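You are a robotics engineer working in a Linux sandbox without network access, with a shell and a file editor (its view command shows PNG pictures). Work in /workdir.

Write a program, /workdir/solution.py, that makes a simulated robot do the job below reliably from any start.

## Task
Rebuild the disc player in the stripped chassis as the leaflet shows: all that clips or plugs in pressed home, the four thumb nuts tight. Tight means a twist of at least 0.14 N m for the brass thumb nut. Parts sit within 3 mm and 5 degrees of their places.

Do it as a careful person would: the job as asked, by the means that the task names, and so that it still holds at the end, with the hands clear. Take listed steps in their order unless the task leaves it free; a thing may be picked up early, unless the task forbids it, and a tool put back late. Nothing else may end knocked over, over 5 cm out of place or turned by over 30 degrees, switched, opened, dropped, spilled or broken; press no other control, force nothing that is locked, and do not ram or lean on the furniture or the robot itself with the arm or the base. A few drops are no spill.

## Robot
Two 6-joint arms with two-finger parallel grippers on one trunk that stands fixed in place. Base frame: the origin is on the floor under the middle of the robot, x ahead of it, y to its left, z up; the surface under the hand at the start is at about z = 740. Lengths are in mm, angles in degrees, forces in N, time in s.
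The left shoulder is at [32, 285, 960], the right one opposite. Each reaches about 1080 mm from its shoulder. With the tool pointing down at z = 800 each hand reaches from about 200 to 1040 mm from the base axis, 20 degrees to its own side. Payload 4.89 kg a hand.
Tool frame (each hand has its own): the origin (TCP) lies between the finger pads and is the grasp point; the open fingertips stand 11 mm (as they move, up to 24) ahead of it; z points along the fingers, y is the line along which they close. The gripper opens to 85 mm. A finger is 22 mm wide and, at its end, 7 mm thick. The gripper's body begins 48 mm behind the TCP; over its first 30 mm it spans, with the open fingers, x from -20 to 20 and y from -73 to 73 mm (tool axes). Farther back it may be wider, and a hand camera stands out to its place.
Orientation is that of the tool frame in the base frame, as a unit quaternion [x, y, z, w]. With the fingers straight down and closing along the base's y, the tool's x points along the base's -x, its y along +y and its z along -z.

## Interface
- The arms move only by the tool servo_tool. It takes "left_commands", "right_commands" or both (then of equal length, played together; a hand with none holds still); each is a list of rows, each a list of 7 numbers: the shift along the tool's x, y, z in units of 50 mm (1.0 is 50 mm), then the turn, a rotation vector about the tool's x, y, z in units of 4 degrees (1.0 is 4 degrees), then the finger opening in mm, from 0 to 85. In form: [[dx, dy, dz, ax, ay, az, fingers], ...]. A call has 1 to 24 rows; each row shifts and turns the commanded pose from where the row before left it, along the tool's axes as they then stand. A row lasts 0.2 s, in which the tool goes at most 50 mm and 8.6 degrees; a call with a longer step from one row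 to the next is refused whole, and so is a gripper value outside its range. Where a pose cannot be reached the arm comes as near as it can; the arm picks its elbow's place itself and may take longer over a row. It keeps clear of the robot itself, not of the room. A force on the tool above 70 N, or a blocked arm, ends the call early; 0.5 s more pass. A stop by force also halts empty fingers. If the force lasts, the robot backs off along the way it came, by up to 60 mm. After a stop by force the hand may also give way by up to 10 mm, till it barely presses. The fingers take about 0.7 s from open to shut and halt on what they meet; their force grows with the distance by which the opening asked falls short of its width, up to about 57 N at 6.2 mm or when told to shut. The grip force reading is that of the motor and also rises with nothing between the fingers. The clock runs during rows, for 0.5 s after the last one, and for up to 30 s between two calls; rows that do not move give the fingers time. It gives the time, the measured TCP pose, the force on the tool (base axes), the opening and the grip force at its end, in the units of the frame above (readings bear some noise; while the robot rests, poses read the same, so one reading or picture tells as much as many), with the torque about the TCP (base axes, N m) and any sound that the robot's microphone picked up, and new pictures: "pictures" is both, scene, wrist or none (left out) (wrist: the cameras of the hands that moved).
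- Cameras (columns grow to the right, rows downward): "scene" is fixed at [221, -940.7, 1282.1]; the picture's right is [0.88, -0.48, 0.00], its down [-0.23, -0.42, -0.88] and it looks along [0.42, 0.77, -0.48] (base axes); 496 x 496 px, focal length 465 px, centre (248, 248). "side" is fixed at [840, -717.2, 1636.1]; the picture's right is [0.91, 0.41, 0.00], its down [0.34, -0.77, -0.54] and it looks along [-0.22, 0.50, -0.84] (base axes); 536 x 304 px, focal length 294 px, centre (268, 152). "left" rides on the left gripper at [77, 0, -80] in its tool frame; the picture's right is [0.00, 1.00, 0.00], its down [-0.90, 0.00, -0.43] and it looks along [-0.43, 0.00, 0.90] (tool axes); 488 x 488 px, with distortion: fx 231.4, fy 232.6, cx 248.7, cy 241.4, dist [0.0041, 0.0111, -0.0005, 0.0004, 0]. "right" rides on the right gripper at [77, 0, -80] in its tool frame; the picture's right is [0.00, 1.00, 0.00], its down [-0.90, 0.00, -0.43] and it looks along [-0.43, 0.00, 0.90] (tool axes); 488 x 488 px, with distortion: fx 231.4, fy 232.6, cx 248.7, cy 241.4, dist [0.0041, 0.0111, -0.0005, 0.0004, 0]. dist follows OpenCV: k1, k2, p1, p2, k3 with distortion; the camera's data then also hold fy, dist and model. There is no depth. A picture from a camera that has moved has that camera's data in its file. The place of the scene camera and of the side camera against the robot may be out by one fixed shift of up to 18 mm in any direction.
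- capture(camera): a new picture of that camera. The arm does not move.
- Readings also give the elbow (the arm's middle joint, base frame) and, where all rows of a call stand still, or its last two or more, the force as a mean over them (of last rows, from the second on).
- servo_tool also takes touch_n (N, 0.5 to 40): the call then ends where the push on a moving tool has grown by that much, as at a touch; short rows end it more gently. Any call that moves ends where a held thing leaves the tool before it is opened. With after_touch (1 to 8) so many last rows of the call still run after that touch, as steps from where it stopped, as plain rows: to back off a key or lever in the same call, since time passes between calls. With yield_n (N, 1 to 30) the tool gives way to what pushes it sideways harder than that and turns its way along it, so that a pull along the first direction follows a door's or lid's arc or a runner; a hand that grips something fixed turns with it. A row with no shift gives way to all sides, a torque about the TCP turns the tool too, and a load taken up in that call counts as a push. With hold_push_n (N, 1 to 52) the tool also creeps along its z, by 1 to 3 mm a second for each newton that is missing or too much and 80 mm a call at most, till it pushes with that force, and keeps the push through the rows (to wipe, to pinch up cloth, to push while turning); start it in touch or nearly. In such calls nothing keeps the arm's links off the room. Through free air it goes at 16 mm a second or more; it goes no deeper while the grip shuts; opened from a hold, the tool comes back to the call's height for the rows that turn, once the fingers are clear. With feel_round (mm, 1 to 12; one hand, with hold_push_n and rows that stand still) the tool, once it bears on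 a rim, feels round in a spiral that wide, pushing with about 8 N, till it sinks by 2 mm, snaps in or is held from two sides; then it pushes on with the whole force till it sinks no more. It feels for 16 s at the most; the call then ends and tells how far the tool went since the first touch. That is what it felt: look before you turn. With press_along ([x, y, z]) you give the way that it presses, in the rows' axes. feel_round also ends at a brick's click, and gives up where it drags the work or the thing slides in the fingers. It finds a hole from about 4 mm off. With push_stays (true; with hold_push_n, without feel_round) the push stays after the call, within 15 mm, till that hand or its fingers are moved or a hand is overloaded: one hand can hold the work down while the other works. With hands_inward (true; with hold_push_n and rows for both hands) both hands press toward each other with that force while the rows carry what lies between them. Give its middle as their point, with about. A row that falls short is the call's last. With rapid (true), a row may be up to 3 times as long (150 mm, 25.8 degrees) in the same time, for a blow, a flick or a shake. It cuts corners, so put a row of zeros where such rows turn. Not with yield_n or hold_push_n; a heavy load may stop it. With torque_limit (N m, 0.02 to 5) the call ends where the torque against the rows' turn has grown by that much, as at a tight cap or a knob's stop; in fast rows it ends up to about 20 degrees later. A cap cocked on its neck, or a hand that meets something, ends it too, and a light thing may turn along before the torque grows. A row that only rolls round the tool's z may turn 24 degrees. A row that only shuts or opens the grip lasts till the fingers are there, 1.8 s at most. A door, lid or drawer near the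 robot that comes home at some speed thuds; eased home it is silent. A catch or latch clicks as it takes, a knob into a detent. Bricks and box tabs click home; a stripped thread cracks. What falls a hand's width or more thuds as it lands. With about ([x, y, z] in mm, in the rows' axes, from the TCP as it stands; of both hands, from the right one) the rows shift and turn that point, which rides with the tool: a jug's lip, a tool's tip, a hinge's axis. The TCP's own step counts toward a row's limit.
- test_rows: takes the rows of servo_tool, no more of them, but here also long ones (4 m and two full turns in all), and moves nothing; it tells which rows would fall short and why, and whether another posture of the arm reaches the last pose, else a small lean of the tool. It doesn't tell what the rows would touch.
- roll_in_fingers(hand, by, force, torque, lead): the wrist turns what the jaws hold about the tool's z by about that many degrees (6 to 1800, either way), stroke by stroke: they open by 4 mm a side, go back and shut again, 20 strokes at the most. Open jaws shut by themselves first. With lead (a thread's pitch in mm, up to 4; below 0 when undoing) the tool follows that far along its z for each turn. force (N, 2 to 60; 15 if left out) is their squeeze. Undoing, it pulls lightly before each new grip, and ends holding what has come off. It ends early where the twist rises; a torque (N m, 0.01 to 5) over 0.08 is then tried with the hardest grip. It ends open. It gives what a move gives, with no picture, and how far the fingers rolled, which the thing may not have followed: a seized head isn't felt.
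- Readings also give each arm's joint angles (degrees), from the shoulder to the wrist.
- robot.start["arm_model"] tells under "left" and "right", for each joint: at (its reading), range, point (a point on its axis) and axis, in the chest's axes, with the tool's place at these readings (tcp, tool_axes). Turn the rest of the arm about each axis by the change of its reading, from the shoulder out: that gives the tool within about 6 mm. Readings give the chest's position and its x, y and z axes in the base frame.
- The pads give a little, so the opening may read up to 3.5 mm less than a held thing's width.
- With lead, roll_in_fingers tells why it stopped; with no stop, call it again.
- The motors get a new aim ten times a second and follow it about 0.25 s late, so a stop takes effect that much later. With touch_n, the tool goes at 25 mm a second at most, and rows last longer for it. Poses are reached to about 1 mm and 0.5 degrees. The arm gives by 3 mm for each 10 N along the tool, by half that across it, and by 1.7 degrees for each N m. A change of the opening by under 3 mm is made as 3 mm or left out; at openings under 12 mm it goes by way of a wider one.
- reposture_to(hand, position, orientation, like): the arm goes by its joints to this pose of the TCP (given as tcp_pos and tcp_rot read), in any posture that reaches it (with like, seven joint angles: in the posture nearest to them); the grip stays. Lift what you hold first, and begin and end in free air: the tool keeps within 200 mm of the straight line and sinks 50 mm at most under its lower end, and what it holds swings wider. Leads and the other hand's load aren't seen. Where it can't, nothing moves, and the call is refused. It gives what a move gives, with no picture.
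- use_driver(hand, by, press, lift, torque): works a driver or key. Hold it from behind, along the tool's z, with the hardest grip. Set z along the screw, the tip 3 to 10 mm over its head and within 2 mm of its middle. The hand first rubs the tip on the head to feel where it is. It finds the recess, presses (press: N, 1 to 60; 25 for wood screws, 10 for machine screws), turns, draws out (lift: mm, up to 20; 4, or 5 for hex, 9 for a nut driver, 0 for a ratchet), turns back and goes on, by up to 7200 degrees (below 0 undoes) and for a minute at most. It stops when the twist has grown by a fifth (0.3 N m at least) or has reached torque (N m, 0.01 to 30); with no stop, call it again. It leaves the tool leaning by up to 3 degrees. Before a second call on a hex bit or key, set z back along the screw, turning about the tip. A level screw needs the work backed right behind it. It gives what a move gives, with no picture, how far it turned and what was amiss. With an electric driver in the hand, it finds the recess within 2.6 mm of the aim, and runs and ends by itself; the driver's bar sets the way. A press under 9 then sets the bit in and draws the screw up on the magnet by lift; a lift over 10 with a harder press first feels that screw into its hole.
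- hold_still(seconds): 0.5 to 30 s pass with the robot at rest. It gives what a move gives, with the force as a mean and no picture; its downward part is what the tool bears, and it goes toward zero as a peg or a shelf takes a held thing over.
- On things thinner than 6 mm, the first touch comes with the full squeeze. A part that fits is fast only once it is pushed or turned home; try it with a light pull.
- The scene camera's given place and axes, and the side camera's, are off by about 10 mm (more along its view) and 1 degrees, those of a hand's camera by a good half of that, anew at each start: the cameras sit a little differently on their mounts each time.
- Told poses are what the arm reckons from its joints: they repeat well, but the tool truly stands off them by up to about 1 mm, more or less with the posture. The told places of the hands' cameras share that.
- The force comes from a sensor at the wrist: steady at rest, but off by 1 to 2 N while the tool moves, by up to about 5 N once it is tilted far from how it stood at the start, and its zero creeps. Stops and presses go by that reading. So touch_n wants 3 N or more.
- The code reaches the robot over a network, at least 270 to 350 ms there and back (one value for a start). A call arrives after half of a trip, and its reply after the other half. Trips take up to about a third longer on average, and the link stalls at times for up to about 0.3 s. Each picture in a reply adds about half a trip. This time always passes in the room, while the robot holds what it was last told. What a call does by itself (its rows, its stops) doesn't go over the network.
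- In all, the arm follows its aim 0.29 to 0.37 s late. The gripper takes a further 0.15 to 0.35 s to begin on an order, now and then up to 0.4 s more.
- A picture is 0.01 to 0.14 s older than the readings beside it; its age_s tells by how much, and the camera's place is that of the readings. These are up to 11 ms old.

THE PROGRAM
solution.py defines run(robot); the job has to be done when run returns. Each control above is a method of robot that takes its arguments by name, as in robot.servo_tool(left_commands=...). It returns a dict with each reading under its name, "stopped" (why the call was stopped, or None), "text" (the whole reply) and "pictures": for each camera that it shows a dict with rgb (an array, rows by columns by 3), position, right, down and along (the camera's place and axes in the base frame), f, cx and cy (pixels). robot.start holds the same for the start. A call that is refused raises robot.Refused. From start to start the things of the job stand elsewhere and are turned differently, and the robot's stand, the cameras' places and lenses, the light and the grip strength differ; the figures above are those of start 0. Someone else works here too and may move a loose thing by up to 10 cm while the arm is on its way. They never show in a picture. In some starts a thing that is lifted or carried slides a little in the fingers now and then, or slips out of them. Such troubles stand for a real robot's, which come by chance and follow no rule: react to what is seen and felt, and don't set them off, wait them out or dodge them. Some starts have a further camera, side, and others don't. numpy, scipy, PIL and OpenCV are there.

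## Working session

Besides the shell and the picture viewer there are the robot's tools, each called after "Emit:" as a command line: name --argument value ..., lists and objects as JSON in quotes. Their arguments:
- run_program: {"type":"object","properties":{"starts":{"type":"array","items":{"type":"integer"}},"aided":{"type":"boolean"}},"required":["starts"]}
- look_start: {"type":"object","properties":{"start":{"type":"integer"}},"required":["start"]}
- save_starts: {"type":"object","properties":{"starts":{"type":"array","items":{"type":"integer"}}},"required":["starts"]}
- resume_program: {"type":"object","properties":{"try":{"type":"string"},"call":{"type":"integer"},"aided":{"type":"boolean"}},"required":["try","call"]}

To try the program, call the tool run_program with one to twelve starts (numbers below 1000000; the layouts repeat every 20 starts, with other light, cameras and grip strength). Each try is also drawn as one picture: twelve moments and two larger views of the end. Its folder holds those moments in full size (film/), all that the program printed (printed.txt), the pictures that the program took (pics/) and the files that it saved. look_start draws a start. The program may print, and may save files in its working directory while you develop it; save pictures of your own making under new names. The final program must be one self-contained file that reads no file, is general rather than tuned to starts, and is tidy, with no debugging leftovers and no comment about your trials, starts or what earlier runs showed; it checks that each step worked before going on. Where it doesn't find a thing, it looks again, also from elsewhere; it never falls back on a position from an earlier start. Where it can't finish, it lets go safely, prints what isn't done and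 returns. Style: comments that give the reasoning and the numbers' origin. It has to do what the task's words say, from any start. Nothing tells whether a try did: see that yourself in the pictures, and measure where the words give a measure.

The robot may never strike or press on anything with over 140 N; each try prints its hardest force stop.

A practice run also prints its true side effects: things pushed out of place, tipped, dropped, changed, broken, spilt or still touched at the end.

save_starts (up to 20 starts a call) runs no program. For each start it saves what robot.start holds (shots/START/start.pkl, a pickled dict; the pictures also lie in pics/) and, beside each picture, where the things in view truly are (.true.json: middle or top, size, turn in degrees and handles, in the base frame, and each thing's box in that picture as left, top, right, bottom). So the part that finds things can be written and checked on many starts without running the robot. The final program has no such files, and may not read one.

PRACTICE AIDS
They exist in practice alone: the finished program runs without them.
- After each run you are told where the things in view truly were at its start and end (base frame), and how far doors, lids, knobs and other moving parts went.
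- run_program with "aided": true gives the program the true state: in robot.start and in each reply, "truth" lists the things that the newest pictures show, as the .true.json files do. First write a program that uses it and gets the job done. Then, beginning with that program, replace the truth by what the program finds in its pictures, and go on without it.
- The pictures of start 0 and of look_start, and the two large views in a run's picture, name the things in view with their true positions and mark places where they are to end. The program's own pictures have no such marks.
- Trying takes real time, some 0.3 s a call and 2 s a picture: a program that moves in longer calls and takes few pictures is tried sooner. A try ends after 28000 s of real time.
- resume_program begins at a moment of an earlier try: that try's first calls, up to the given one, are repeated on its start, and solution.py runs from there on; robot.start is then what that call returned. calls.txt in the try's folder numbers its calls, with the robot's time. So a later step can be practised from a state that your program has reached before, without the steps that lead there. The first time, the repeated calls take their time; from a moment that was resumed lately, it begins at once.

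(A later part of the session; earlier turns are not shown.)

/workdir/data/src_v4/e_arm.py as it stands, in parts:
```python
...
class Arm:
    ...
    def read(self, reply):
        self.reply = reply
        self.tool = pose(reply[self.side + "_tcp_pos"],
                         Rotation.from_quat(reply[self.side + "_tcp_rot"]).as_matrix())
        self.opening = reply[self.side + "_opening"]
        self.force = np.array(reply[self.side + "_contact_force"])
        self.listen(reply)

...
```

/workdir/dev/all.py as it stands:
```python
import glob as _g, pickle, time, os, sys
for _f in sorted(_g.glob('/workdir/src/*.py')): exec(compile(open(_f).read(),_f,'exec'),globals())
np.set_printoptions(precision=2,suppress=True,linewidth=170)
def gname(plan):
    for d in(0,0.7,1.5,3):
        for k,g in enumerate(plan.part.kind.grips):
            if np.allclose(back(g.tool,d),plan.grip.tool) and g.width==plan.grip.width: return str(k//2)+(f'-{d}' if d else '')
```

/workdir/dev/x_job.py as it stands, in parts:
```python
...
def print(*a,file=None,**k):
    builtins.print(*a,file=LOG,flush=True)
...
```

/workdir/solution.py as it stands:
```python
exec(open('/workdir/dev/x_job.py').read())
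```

```bash
cd /workdir && cat src/i_fitting.py src/j_job.py
```

```text
# ---------------------------------------------------------------------------------------------
# Putting parts in
# ---------------------------------------------------------------------------------------------

TIGHT = 0.2  # N m: the task's 0.14 and a margin for the wrist sensor's noise
PITCH = 0.8  # the studs are M5


class Fitting(Handling):
    def carrier(self, step):
        return next((part for part in self.room.parts if part.kind.name == step.carrier), None)

    def seat(self, step):
        carrier = self.carrier(step)
        return (carrier.place if carrier else self.room.chassis) @ pose(step.seat)

    def see_seat(self, step, views, others):
        """Corrects the poses of the chassis and of the part's carrier by views of the seat."""
        room, carrier = self.room, self.carrier(step)
        things = [each for each in others if each[0] not in (GROUND, CHASSIS)]
        for shifts, turns, reach in (((1, 1, 0.3), 0.2, 8), ((5, 5, 0.3), 1, 24)):
            place, worth = fit(CHASSIS, room.chassis, views, leeway(LEVEL, shifts, (0.02, 0.02, turns)), things, reach)
            if worth > 0.3:
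                break
        else:
            raise Trouble("the chassis is not where it was")
        room.move_chassis(place)
        if carrier:
            carrier.place, _ = fit(carrier.kind.solid, carrier.place, views, leeway(LEVEL, (0.5, 0.5, 0.3), (0.02, 0.02, 0.15)),
                                   [each for each in others[1:] if each[0] is not carrier.kind.solid], 6)

    def blind(self, plan):
        """Whether the hand's own view of the seat would mislead: from over the panel it shows
        only the far wall, and from a leaning tool it is too flat to tell distances."""
        return plan.part.kind.solid is PANEL or angle(plan.arm.tool[:3, 2], -Z) > 30

    def line_up(self, step, plan):
        """Brings a held part just over its seat or holder. Returns the tool's pose with the part in it."""
        arm, kind, goal = plan.arm, plan.part.kind, plan.goal
        view = self.bring_over(plan, goal.place, kind.entry + 14)
        if goal.kind == "seat":
            if not self.blind(plan):
                self.see_seat(step, [view], self.room.things(but=[plan.part]) + [(kind.solid, view.tool @ plan.hold)])
            goal.place = kind.nearest(self.seat(step), goal.place)
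        seated = kind.nearest(goal.place, arm.tool @ plan.hold) @ inverse(plan.hold)
        over = moved(seated, Z * (kind.entry + 2.5))
        arm.move([over], stride=5, touch_n=6)
        arm.settle(over, (0.4, 0.4, 1.5))
        return seated

    def find_wall(self, arm, seat, hold):
        """The panel has 0.6 mm to spare at either end, and pivots in the fingers if one lands on a
        side wall. So one end is dipped between the walls (44 mm high, their ribs 30) and slid
        along until it meets its own; then the other end follows. Returns the seat as felt."""
        end = shift(0, PANEL.size[1] / 2, 0)
        tipped, along = seat @ shift(0, 0, 37) @ end @ turn(X, -2.5) @ inverse(end) @ inverse(hold), seat[:3, 1]
        arm.move([moved(tipped, 11 * Z - 5 * along), moved(tipped, -5 * along)], stride=3, touch_n=5)
        if arm.move([moved(tipped, 6 * along)], stride=0.7, touch_n=4):
            raise Trouble("the side wall was not felt")
        seat = moved(seat, along * (along @ (arm.tool - tipped)[:3, 3]))
        arm.move([seat @ shift(0, 0.2, 37) @ inverse(hold)], stride=2)
        arm.settle(seat @ shift(0, -0.6, 36) @ inverse(hold), (0.4, 0.4, 2), yaw=0.12)
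        return seat @ shift(0, -0.6, 0)

    def sink(self, arm, seated, entry, rest, end, force):
        """Lowers a held part toward end over its seat. Where it sticks it gets a push, and then
        feels round for the way in. Tells whether it got down to about rest over its seat, or so
        near that a slide in the fingers explains the difference: feeling on would drag the chassis."""
        mark, idle, near = np.inf, 0, rest + np.clip(entry / 2 - rest, 2, 6)
        for action in itertools.islice(itertools.cycle("lpf"), 15):
            if action == "l":
                arm.lower(arm.tool[2, 3] - seated[2, 3] - end)
            elif action == "p" or not idle:
                arm.push(force)
            else:
                arm.push(force, feel_round=3)
            height = arm.tool[2, 3] - seated[2, 3]
            mark, idle = (height, 0) if height < mark - 2 else (mark, idle + 1)
            if height < rest + 2 or (height < near and idle) or idle > 5:
                break
        return height < near

    def insert(self, step, plan):
        """Takes the held part down to its clips, its thread or its seat. Returns the tool's pose
        with the part right home."""
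        arm, kind, short = plan.arm, plan.part.kind, plan.grip.short
        force = 20 if kind.solid is FUSE else 10  # it would roll off its clips if only laid on them
        for _ in range(2):
            seated = self.line_up(step, plan)
            # Fingers that cannot follow stop at the same height however deep they hold the part.
            deeper = max(0, (seated @ plan.hold @ plan.grip.tool - seated)[2, 3])
            rest = max(short and short + deeper, kind.catch * (plan.goal.kind == "seat"))
            if kind.solid is PANEL:  # once well between its ribs, it is safe to let go
                seated, rest = self.find_wall(arm, seated @ plan.hold, plan.hold) @ inverse(plan.hold), 5
            if self.sink(arm, seated, kind.entry, rest, short - 2 if short else -4, force):
                # Feeling round may have dragged the loose chassis along.
                drag = (arm.tool - seated)[:3, 3] * (1, 1, 0)
                if plan.goal.kind == "seat" and np.linalg.norm(drag) > 2.5:
                    self.room.move_chassis(moved(self.room.chassis, drag))
                    return moved(seated, drag)
                return seated
            arm.move([moved(arm.aim, Z * (seated[2, 3] + kind.entry + 14 - arm.tool[2, 3]))], stride=8)
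        raise Trouble("it does not go in")

    def press(self, arm, forces, lowest):
        """Raises the push step by step until a clip snaps: the jolt that follows is about twice
        the push. Gives up where the tool sinks below lowest, as when the fingers slide."""
        snaps = arm.snaps
        for force in forces:
            arm.push(force)
            if arm.snaps > snaps or arm.tool[2, 3] < lowest or arm.reply["stopped"]:
                break

    def press_top(self, arm, part, forces):
        """Presses on a part with the tips of the shut fingers, then draws back to look."""
        things = self.room.things(but=[part])
        tools = [part.place @ grip.tool for grip in grips(*part.kind.top, 0)]
        tool = min(tools, key=lambda each: self.strain(arm, each) + apart(each, arm.aim)[1] / 90 - gap(each, 0, things, 2))
        over = moved(tool, Z * (part.kind.catch + 7))
        self.travel(arm, moved(over, 12 * Z), 0)
        arm.move([over], stride=5, touch_n=5)
        arm.settle(over, (0.8, 0.8, 2))
        if not arm.lower(part.kind.catch + 10):
            raise Lost("it is not felt at its seat")
        self.press(arm, forces, tool[2, 3] - 2)
        arm.move([moved(arm.aim, (10 + 0.45 * arm.force[2]) * Z)])  # the arm first unbends
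        arm.move([moved(arm.aim, 20 * Z)], 50, rest=1, look=True)

    def see_seated(self, step, plan, up):
        """How far over its seat the camera now shows a part, which may be as much as up."""
        part, solid = plan.part, plan.part.kind.solid
        views = self.overview(plan.arm, part.place) if self.blind(plan) else [plan.arm.view()]
        with contextlib.suppress(Trouble):
            self.see_seat(step, views, self.room.things())
            part.place = part.kind.nearest(self.seat(step), part.place)
        freedom = leeway(upright_at(solid, part.place), (0.5, 0.5, 1.5), [min(2, 60 / solid.extent)] * 3)
        others = self.room.things(but=[part])[1:]
        place, worth = max((fit(solid, moved(part.place, height * Z), views, freedom, others, 8)
                            for height in np.arange(0, up + 1, 3.0)), key=lambda each: each[1])
        if worth < 0.18:  # a black part against the dark notch still gets 0.25
            raise Lost("it does not show at its seat")
        return (apply(place, solid.centre) - apply(part.place, solid.centre))[2]

    def screw_on(self, plan, seated):
        """Runs a nut down its stud, some six turns. It is tight when a further try at the full
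        twist hardly turns it."""
        arm = plan.arm
        arm.roll(450, TIGHT, PITCH)
        plan.hold = None
        for _ in range(7):
            # Once the thread has taken, the fingers stay at one height and let the nut sink between
            # them. They creep as they roll, so they are set back each time.
            level = pose(seated[:3, 3] + plan.grip.short * Z, (swing(arm.tool[:3, 2], -Z) @ arm.tool)[:3, :3])
            if arm.opening < plan.grip.width:
                arm.move([], plan.grip.width + 9, rest=2)
            arm.move([level], stride=2, touch_n=5)
            arm.settle(level, (0.8, 0.8, 0.7))
            tight, degrees = arm.roll(900, TIGHT, PITCH / 100)  # only with a lead does it tell why it stopped
            if degrees < 15:
                break
        arm.move([back(arm.aim, 30)], stride=10, look=True)
        return tight

    def put_in(self, step, plan):
        """Seats the held part, and presses or screws it home. What clips in is home when it has
        been heard to snap; the rest when it shows at the height of its seat."""
        arm, part, kind, short, snaps = plan.arm, plan.part, plan.part.kind, plan.grip.short, plan.arm.snaps
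        seated = self.insert(step, plan)
        part.place = seated @ plan.hold
        if kind.solid is NUT:
            tight = self.screw_on(plan, seated)
            part.home = self.see_seated(step, plan, kind.catch) < 2.5 and tight
            if not part.home:
                raise Stuck("it did not come tight on its seat")
            return
        if not short and arm.snaps == snaps:
            # Over about 40 N the fingers slide; what merely drops in gets one light push.
            self.press(arm, range(10, 35, 6) if kind.catch else [10], seated[2, 3] - 1.5)
        self.let_go(plan)
        for presses_left in range(5 if kind.top else 0, -1, -1):
            height = 0 if arm.snaps > snaps else self.see_seated(step, plan, max(kind.catch or 6, short))
            part.home = arm.snaps > snaps if kind.catch else height < 2.5
            if part.home:
                return
            if presses_left:
                self.press_top(arm, part, range(8 if short else 28, 53, 4) if kind.catch else [10, 20])
        part.place = moved(part.place, height * Z)
        raise Trouble("it did not go home")
# ---------------------------------------------------------------------------------------------
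# The job
# ---------------------------------------------------------------------------------------------

class Job(Fitting):
    plan_in_hand = None

    def choose(self, step, shunned):
        """The best next move for a step: a part of its kind to the seat, or else to a place
        from which it can get there. Shallower grips and dragging are the last resorts."""
        kind = KINDS[step.name]
        loose = [part for part in self.room.parts if part.kind is kind and not part.home and part.place is not None]
        seats = [Goal(place, 0, "seat") for place in kind.spun(self.seat(step), 30)
                 if kind.solid is not FUSE or place[2, 2] > 0.99]
        plans = [self.plan(part, seats, shunned) for part in loose]
        for shallower, rank in itertools.product((0, 0.7, 1.5, 3), range(3)):
            if not any(plans):
                plans = [self.way_round(part, self.resting_places(part, rank), seats, shunned, shallower)
                         for part in loose]
        return cheapest(plans) or cheapest(map(self.plan_drag, loose))

    def way_round(self, part, goals, seats, *conditions):
        """The best move to one of these resting places from which the part can go on to its
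        seat, at once or by way of a better resting place. None if there is none."""
        lying = part.place
        while plan := self.plan(part, goals, *conditions):
            goal, part.place = plan.goal, plan.goal.place
            better = [each for each in goals if each.cost < goal.cost]
            onward = self.plan(part, seats) or self.way_round(part, better, seats)
            part.place = lying
            if onward:
                break
            goals = [each for each in goals if max(part.kind.apart(each.place, goal.place)) > 1]
        return plan

    def move_part(self, step, plan):
        if plan.goal.kind == "drag":
            return self.drag(plan)
        self.take(plan)
        if plan.goal.kind == "mat":
            self.put_down(plan, plan.goal.place, plan.grip.short)
        elif plan.goal.kind == "holder":
            plan.part.place = self.insert(step, plan) @ plan.hold
            self.let_go(plan)
        else:
            self.put_in(step, plan)

    def put_back(self, plan):
        """Sets a held part down where it was taken, or else on a free piece of the mat."""
        solid = plan.part.kind.solid
        spot = self.room.free_spot(plan.arm.sign, but=[plan.part])
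        elsewhere = moved(plan.start, spot - (*apply(plan.start, solid.centre)[:2], solid.bottom(plan.start)))
        for place in (plan.start, elsewhere):
            try:
                return self.put_down(plan, place, 0)
            except Lost:
                raise
            except Trouble:
                self.draw_back(plan.arm)
        raise Stuck("it cannot be set down")

    def recover(self, plan, lost):
        """Frees the hand after a failed move, and finds out where the part and the chassis are now."""
        arm, part, carried = plan.arm, plan.part, plan.hold is not None
        if carried and arm.opening > 1.5:
            with contextlib.suppress(Lost):
                self.draw_back(arm)
                self.put_back(plan)
            lost = plan.hold is not None
        spot = arm.tool[:3, 3] if plan.hold is not None or part.place is None else part.place[:3, 3]
        plan.hold = None
        self.draw_back(arm)
        with contextlib.suppress(Trouble):
            if lost:
                hints, part.place = [] if part.place is None else [part.place], None
                self.look_round([part], spot, hints)
            elif carried:
                self.see_chassis(arm)

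    def draw_back(self, arm):
        """Takes the hand out of any tight place, by the way it came."""
        if arm is self.active and arm.tool[2, 3] < self.room.frame[2, 3] + 110:
            arm.move([back(arm.aim, 30)], stride=5, touch_n=20)

    def look_anew(self, step, heights):
        """When no move is in sight: looks for the step's parts all over, from the next of these heights."""
        if not heights:
            raise Stuck("it was not found, or cannot be taken as it lies")
        wanted = [part for part in self.room.parts if part.kind.name == step.name and not part.home]
        for part in wanted:
            part.place = None
        self.look_again(wanted, heights.pop(0))

    def carry_out(self, step):
        """Tries a step until it is done. Turning a part over may take three moves by itself."""
        shunned, heights = [], [170, 260]
        for _ in range(14):
            plan = self.plan_in_hand = self.choose(step, shunned)
            try:
                if plan is None:
                    self.look_anew(step, heights)
                    continue
                if plan.part.kind.solid is PANEL:  # its far ends need the chassis's yaw to 0.2 degrees
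                    self.see_chassis(plan.arm)
                suits, kind = self.close_look(plan), plan.part.kind
                plan.part.home = not kind.catch and max(kind.apart(plan.part.place, self.seat(step))) < 2.5
                if suits and not plan.part.home:
                    self.move_part(step, plan)
            except Trouble as trouble:
                print(f"{step.name}: {trouble}")
                if plan:
                    shunned.append(plan.start @ plan.grip.tool)
                    self.recover(plan, isinstance(trouble, Lost))
            if plan and plan.part.home:
                return
        raise Stuck("it failed too often")

    def work(self):
        self.survey()
        self.look_again(self.room.parts, 170)
        for step in STEPS:
            self.carry_out(step)

    def leave(self):
        """Sets down whatever is still held, and takes the hands away."""
        plan, arm = self.plan_in_hand, self.active
        if plan and plan.hold is not None:
            with contextlib.suppress(Trouble):
                arm.lower(max(arm.tool[2, 3] - BENCH, 1), 4)
            self.let_go(plan)
        if arm:
            try:
                self.park(arm)
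            except Trouble:
                arm.move([moved(arm.aim, 100 * Z)], stride=5, touch_n=15)


def run(robot):
    job = Job(robot)
    try:
        job.work()
    except (Trouble, Stuck, robot.Refused) as reason:
        print(f"Gave up: {reason}.")
    job.leave()
    left = [part.kind.name for part in job.room.parts if not part.home]
    print("Not done: " + ", ".join(left) if left else "The player is rebuilt.")
```

```bash
cd /workdir && cat > dev/head.txt <<'EOF'
"""Rebuilds the disc player in its stripped chassis, in the order of the leaflet.

The hand cameras are first corrected by their own fingers and by the chassis. Every part is
modelled as a few boxes and cylinders, and is found by fitting that model's edges and colours to
pictures from several places. For each step a grip is planned that suits both the way the part
lies and its seat; a part that lies badly is first turned over on the mat. The part is measured
again from near by, in the fingers, and at its seat; it goes in by feel, and is pressed till it
snaps or screwed till it is tight. What has been moved or dropped is looked for and taken anew.
"""

EOF
cat > dev/build.sh <<'EOF'
#!/bin/bash
cd /workdir
python3 - <<'PY'
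import glob
parts=[open(f).read().strip('\n') for f in sorted(glob.glob('src/*.py'))]
open('solution.py','w').write(open('dev/head.txt').read()+'\n\n\n'.join(parts)+'\n')
PY
python3 -c "import ast;ast.parse(open('/workdir/solution.py').read())" && wc -l solution.py
EOF
chmod +x dev/build.sh; dev/build.sh; python3 -c "
import sys; sys.dont_write_bytecode=True
import solution; print(len(solution.STEPS))"; cat dev/harness.py; cat dev/sm.py
```

```text
2195 solution.py
18
# development only: logs calls and fits, saves checkpoints
exec(open('/workdir/dev/all.py').read())
import re,traceback,copy
VERBOSE=[0];LOG=open('log.txt','w');T0=time.time();NAMES={id(v):k for k,v in list(globals().items()) if isinstance(v,Solid)}
def log(*a): print(*a,file=LOG,flush=True)
def r1(x,n=1): return str(np.round(np.asarray(x,float),n).tolist()).replace(' ','')
class Proxy:
    def __init__(s,robot,n=0): s.r=robot;s.n=n;s.start=robot.start;s.Refused=robot.Refused;s.job=None;s.truth={};s.last=[];s.jaw=0
    def __getattr__(s,name):
        f=getattr(s.r,name)
        def g(**k):
            s.n+=1
            try: r=f(**k)
            except Exception as e: log(s.n,name,'REFUSED',e);raise
            s.last=r.get('truth') or s.last
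            h=k.get('hand') or ('left' if 'left_commands' in k else 'right' if 'right_commands' in k else None)
            if h and (VERBOSE[0] or r['stopped'] or 'heard' in r['text'] or len(k)>2 or name!='servo_tool' or 'reach' in r['text'] or abs(k[h+'_commands'][-1][6]-s.jaw)>1):
                s.jaw=k[h+'_commands'][-1][6] if name=='servo_tool' else -9
                rows=k.get(h+'_commands');o={a:b for a,b in k.items() if a not in(h+'_commands','pictures','hand','press_along')}
                txt=' | '.join(l for l in r['text'].split('\n') if not re.match(r'(t|left[_ ][\w \']*|right[_ ][\w \']*|chest \w+|picture.*|truth|stops so far|hardest press[^:]*):',l) and l.strip())
                F=s.job.room.frame if s.job else np.eye(4)
                log(f"  {s.n} t{r['t']:.0f} {h[0]}",name if not rows else f'{len(rows)}r j{rows[-1][6]:.0f}',o or '','@',r1(apply(inverse(F),r[h+'_tcp_pos'])),'F',r1(r[h+'_contact_force']),'M',r1(r[h+'_moment'],2),'o',r[h+'_opening'],r[h+'_finger_force'],re.sub(r'stopped in row (\d+) \(\w+ hand\):',r'r\1',txt)[:500].replace('the force on the tool changed by as much as was asked; the commanded pose now lies on the row\'s line, as far along as the tool got','TOUCH'))
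            return r
        return g
_fit=fit;SHOW=[0];NPIC=[0]
def fit(solid,place,views,freedom,things=(),reach=12):
    p,w=_fit(solid,place,views,freedom,things,reach)
    if SHOW[0]:
        NPIC[0]+=1;c=pose(solid.centre)
        log(f'    fit#{NPIC[0]}',NAMES.get(id(solid)),len(views),'v d',r1(apply(p,solid.centre)-apply(place,solid.centre),2),r1(step_of(p@inverse(place))[3:]),f'w {w:.2f}')
        pickle.dump((NAMES.get(id(solid)),place,p,freedom,[(NAMES.get(id(a)),b) for a,b in things],[dict(vars(v),smooth=None,eye=vars(v.eye).copy(),rgb=cv2.imencode('.png',v.rgb)[1]) for v in views]),open(f'fit{NPIC[0]}.pkl','wb'))
    return p,w
def quiet(f):
    def g(*a,**k):
        old=SHOW[0];SHOW[0]=0
        try: return f(*a,**k)
        finally: SHOW[0]=old
    return g
search=quiet(search);find_chassis=quiet(find_chassis);find_leaflet=quiet(find_leaflet)
def save(job,tag):
    n=job.robot.n
    st=dict(n=n,frame=job.room.frame,chassis=job.room.chassis,leaflet=job.room.leaflet,parts=[(p.place,p.home) for p in job.room.parts],active=job.active and job.active.sign,
      arms={s:dict(eye=vars(a.eye).copy(),aim=a.aim,jaw=a.jaw,root=a.root,limits=a.limits) for s,a in job.arms.items()},model=job.robot.start['arm_model'],extra={k:v for k,v in vars(job).items() if k not in('robot','room','arms','active')} and None)
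    pickle.dump(st,open(f'ck{n}.pkl','wb'));log('CHECKPOINT',n,tag,f'real {time.time()-T0:.0f} cpu {time.process_time():.0f}')
def load(cls,robot,path):
    st=pickle.load(open(path,'rb'));px=Proxy(robot,st['n']);px.start=dict(robot.start);px.start['arm_model']=st['model']
    fake=dict(position=[0,0,0],right=[1,0,0],down=[0,1,0],along=[0,0,1]);px.start['pictures']=dict(left=fake,right=fake)
    job=cls(px);px.job=job;job.room.frame=st['frame'];job.room.chassis=st.get('chassis',st['frame']);job.room.leaflet=st['leaflet'];job.active=job.arms.get(st['active'])
    for p,(a,b) in zip(job.room.parts,st['parts']): p.place,p.home=a,b
    for s,a in job.arms.items():
        d=st['arms'][s];vars(a.eye).update(d['eye']);a.aim=d['aim'] if apart(d['aim'],a.tool)[0]<3 else a.tool;a.jaw=d['jaw']
    return job
def parts(job):
    for p in job.room.parts: log('   ',p.kind.name,p.place is not None and (r1(apply(inverse(job.room.frame)@p.place,p.kind.solid.centre)),'tilt',round(angle(p.place[:3,2],Z))),p.home)
def traced(cls,name,check=False):
    f=getattr(cls,name)
    def g(self,*a,**k):
        if check: save(self,name+' '+' '.join(str(getattr(getattr(x,'kind',x),'name',x))[:40] for x in a[:1]))
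        else: log('>',name,*[getattr(getattr(x,'kind',x),'name','') for x in a])
        try: return f(self,*a,**k)
        except Trouble as e:
            if not hasattr(e,'told'): log('! TROUBLE',name,e);e.told=1
            raise
    setattr(cls,name,g)
# python dev/sm.py RUN_DIR... : one line per step: plans, troubles, time
import sys,re
for d in sys.argv[1:]:
    L=open(f'/workdir/runs/{d}/log.txt').read().split('\n');out=[];real=''
    for i,l in enumerate(L):
        if l.startswith('CHECKPOINT'):
            w=l.split();real=' '.join(w[-4:])
            if w[2]=='step': out.append([f'{w[3]}{w[4][:4]}@{w[1]}'])
        elif not out: 
            if 'look_again' in l and 'False' in l: print('  ',l.strip())
        elif l.startswith('PLAN'): m=re.search(r'(\w)\w+ open \S+ grip (\S+) -> (\w)',l);out[-1].append(''.join(m.groups()) if m else 'NONE')
        elif re.match(r'[a-z][a-z ]+: ',l): out[-1].append('['+l.split(': ',1)[1][:28]+']')
        elif 'seen False' in l: out[-1].append('replan')
        elif 'sunk False' in l: out[-1].append('nosink')
        elif re.match(r'\w*(Error|Stuck|Trouble|Lost|Refused)\w*:',l): out[-1].append('!!'+l[:60])
        elif re.search(r'force on the tool (was|rose|went|above)|blocked|cracks|thud',l): out[-1].append('<'+(re.search(r'thud|crack|blocked',l) or ['force'])[0]+'>')
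    print(d,real,'|',' '.join(o[0]+':'+'>'.join(o[1:]) for o in out if len(o)>2 or 'ALL' in sys.argv),[l for l in L if l.startswith('RESULT')][0][:40] if any(l.startswith('RESULT') for l in L) else '')
```

Emit:
run_program --starts '[100,101]'

```text
start 100: the program ran to its end; ended at 1879 s after 509 calls; force stops 0; side effects: none; picture: runs/035_start100/film.png
truly, at the start (base frame, mm): stripped player chassis middle [577.0, -75.0, 777.0], turned -90.0 degrees; mains switch block middle [701.0, 339.0, 762.0], turned 77.0 degrees; blue rubber damper middle [298.0, 323.0, 746.0], turned 168.0 degrees; blue rubber damper middle [307.0, 283.0, 746.0], turned -122.0 degrees; blue rubber damper middle [760.0, 185.0, 754.0], turned -33.0 degrees; blue rubber damper middle [602.0, 374.0, 747.0], turned -180.0 degrees; black disc drive middle [516.0, 212.0, 764.0], turned -16.0 degrees; blue display board middle [794.0, -505.0, 751.0], turned -58.0 degrees; black front panel middle [734.0, -35.0, 771.0], turned -90.0 degrees; brown mains board middle [684.0, 215.0, 762.0], turned 0.0 degrees; green decoder board middle [550.0, -337.0, 762.0], turned -90.0 degrees; white ceramic fuse middle [808.0, 297.0, 743.0], turned -143.0 degrees; finned cooler middle [669.0, -324.0, 758.0], turned 25.0 degrees; tuner module middle [655.0, -438.0, 754.0], turned 167.0 degrees; brass thumb nut middle [515.0, -410.0, 754.0], turned -179.0 degrees; brass thumb nut middle [609.0, -477.0, 754.0], turned 46.0 degrees
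truly, at the end (base frame, mm): stripped player chassis middle [577.0, -75.0, 777.0], turned -90.0 degrees; mains switch block middle [669.0, 63.0, 791.0], turned -90.0 degrees; black disc drive middle [585.0, -66.0, 791.0], turned -90.0 degrees; blue display board middle [503.0, -191.0, 781.0], turned -90.0 degrees; black front panel middle [486.0, -76.0, 786.0], turned -90.0 degrees; brown mains board middle [585.0, 63.0, 785.0], turned -90.0 degrees; green decoder board middle [592.0, -203.0, 785.0], turned -90.0 degrees; white ceramic fuse middle [545.0, 63.0, 782.0], turned -90.0 degrees; finned cooler middle [551.0, -201.0, 786.0], turned 90.0 degrees; tuner module middle [600.0, -234.0, 790.0], turned -90.0 degrees; brass thumb nut middle [641.0, -11.0, 788.0], turned -148.0 degrees; brass thumb nut middle [641.0, -123.0, 788.0], turned 82.0 degrees; brass thumb nut middle [529.0, -123.0, 788.0], turned 95.0 degrees; brass thumb nut middle [529.0, -11.0, 788.0], turned 121.0 degrees; grey clamp bridge middle [585.0, -66.0, 806.0], turned 90.0 degrees; blue cloth middle [563.0, -636.0, 761.0], its own corners [[693.0, -684.0, 741.0], [648.0, -609.0, 741.0], [499.0, -573.0, 741.0], [432.0, -716.0, 762.0]], 28% lying open
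thumb nut: it is not where it was
The player is rebuilt.

start 101: the program ran to its end; ended at 1720 s after 466 calls; force stops 0; side effects: none; picture: runs/035_start101/film.png
truly, at the start (base frame, mm): stripped player chassis middle [577.0, -75.0, 777.0], turned -90.0 degrees; mains switch block middle [632.0, 361.0, 762.0], turned -71.0 degrees; blue rubber damper middle [452.0, 259.0, 746.0], turned -50.0 degrees; blue rubber damper middle [398.0, 132.0, 746.0], turned -67.0 degrees; blue rubber damper middle [666.0, 304.0, 754.0], turned 152.0 degrees; blue rubber damper middle [767.0, 148.0, 754.0], turned 8.0 degrees; black disc drive middle [547.0, 210.0, 764.0], turned -90.0 degrees; blue display board middle [779.0, -505.0, 753.0], turned 41.0 degrees; black front panel middle [734.0, -35.0, 771.0], turned -90.0 degrees; brown mains board middle [684.0, 215.0, 762.0], turned 0.0 degrees; green decoder board middle [488.0, -325.0, 762.0], turned -98.0 degrees; white ceramic fuse middle [800.0, 209.0, 743.0], turned -44.0 degrees; finned cooler middle [618.0, -325.0, 758.0], turned -149.0 degrees; tuner module middle [612.0, -389.0, 754.0], turned -110.0 degrees; brass thumb nut middle [667.0, -418.0, 754.0], turned 92.0 degrees; brass thumb nut middle [642.0, -467.0, 754.0], turned -116.0 degrees
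truly, at the end (base frame, mm): stripped player chassis middle [577.0, -75.0, 777.0], turned -90.0 degrees; mains switch block middle [670.0, 63.0, 791.0], turned -90.0 degrees; black disc drive middle [585.0, -67.0, 791.0], turned -90.0 degrees; blue display board middle [502.0, -190.0, 781.0], turned -90.0 degrees; black front panel middle [486.0, -75.0, 786.0], turned -90.0 degrees; brown mains board middle [585.0, 63.0, 785.0], turned -90.0 degrees; green decoder board middle [592.0, -203.0, 785.0], turned -90.0 degrees; white ceramic fuse middle [545.0, 63.0, 782.0], turned 90.0 degrees; finned cooler middle [551.0, -201.0, 786.0], turned -90.0 degrees; tuner module middle [600.0, -234.0, 790.0], turned -90.0 degrees; brass thumb nut middle [529.0, -11.0, 788.0], turned 167.0 degrees; brass thumb nut middle [641.0, -123.0, 788.0], turned -87.0 degrees; brass thumb nut middle [641.0, -11.0, 788.0], turned -156.0 degrees; brass thumb nut middle [529.0, -123.0, 788.0], turned -16.0 degrees; grey clamp bridge middle [585.0, -67.0, 806.0], turned 90.0 degrees; blue cloth middle [563.0, -636.0, 761.0], its own corners [[693.0, -684.0, 741.0], [647.0, -609.0, 741.0], [499.0, -573.0, 741.0], [432.0, -716.0, 762.0]], 28% lying open
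switch: the fingers met something
The player is rebuilt.
```

View /workdir/runs/035_start100/film.png

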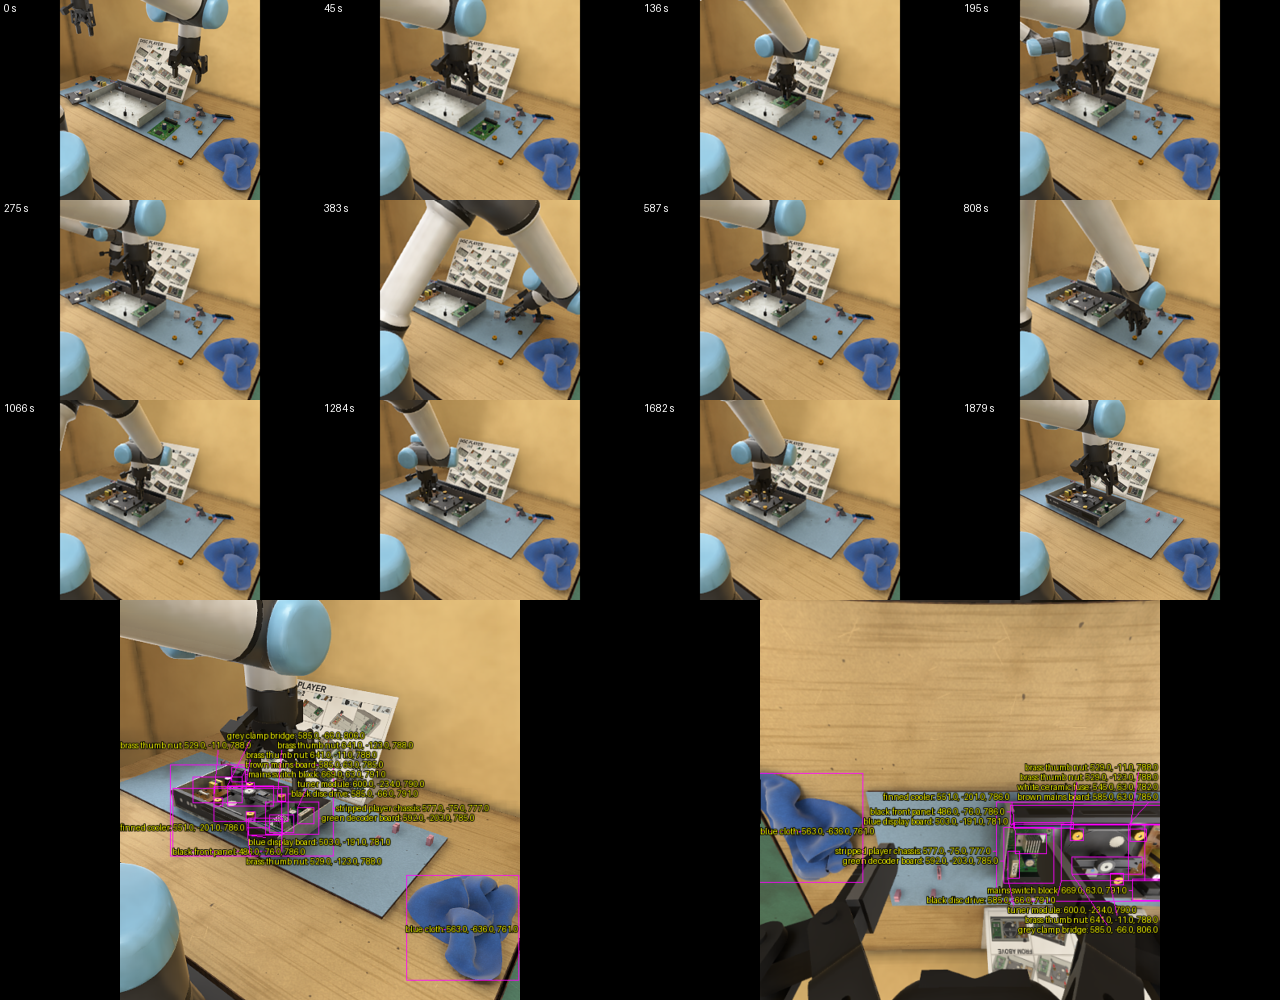

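```bash
cd /workdir; ls runs/035_start100 | head; du -sh runs; df -h /workdir | tail -1; cp -r src data/src_v5; echo "exec(open('/workdir/dev/x_job.py').read())" > solution.py
```

```text
calls.txt
film
film.png
pics
printed.txt
solution.py
5.5G	runs
/dev/vda        252G  7.4G   74G  10% /
```

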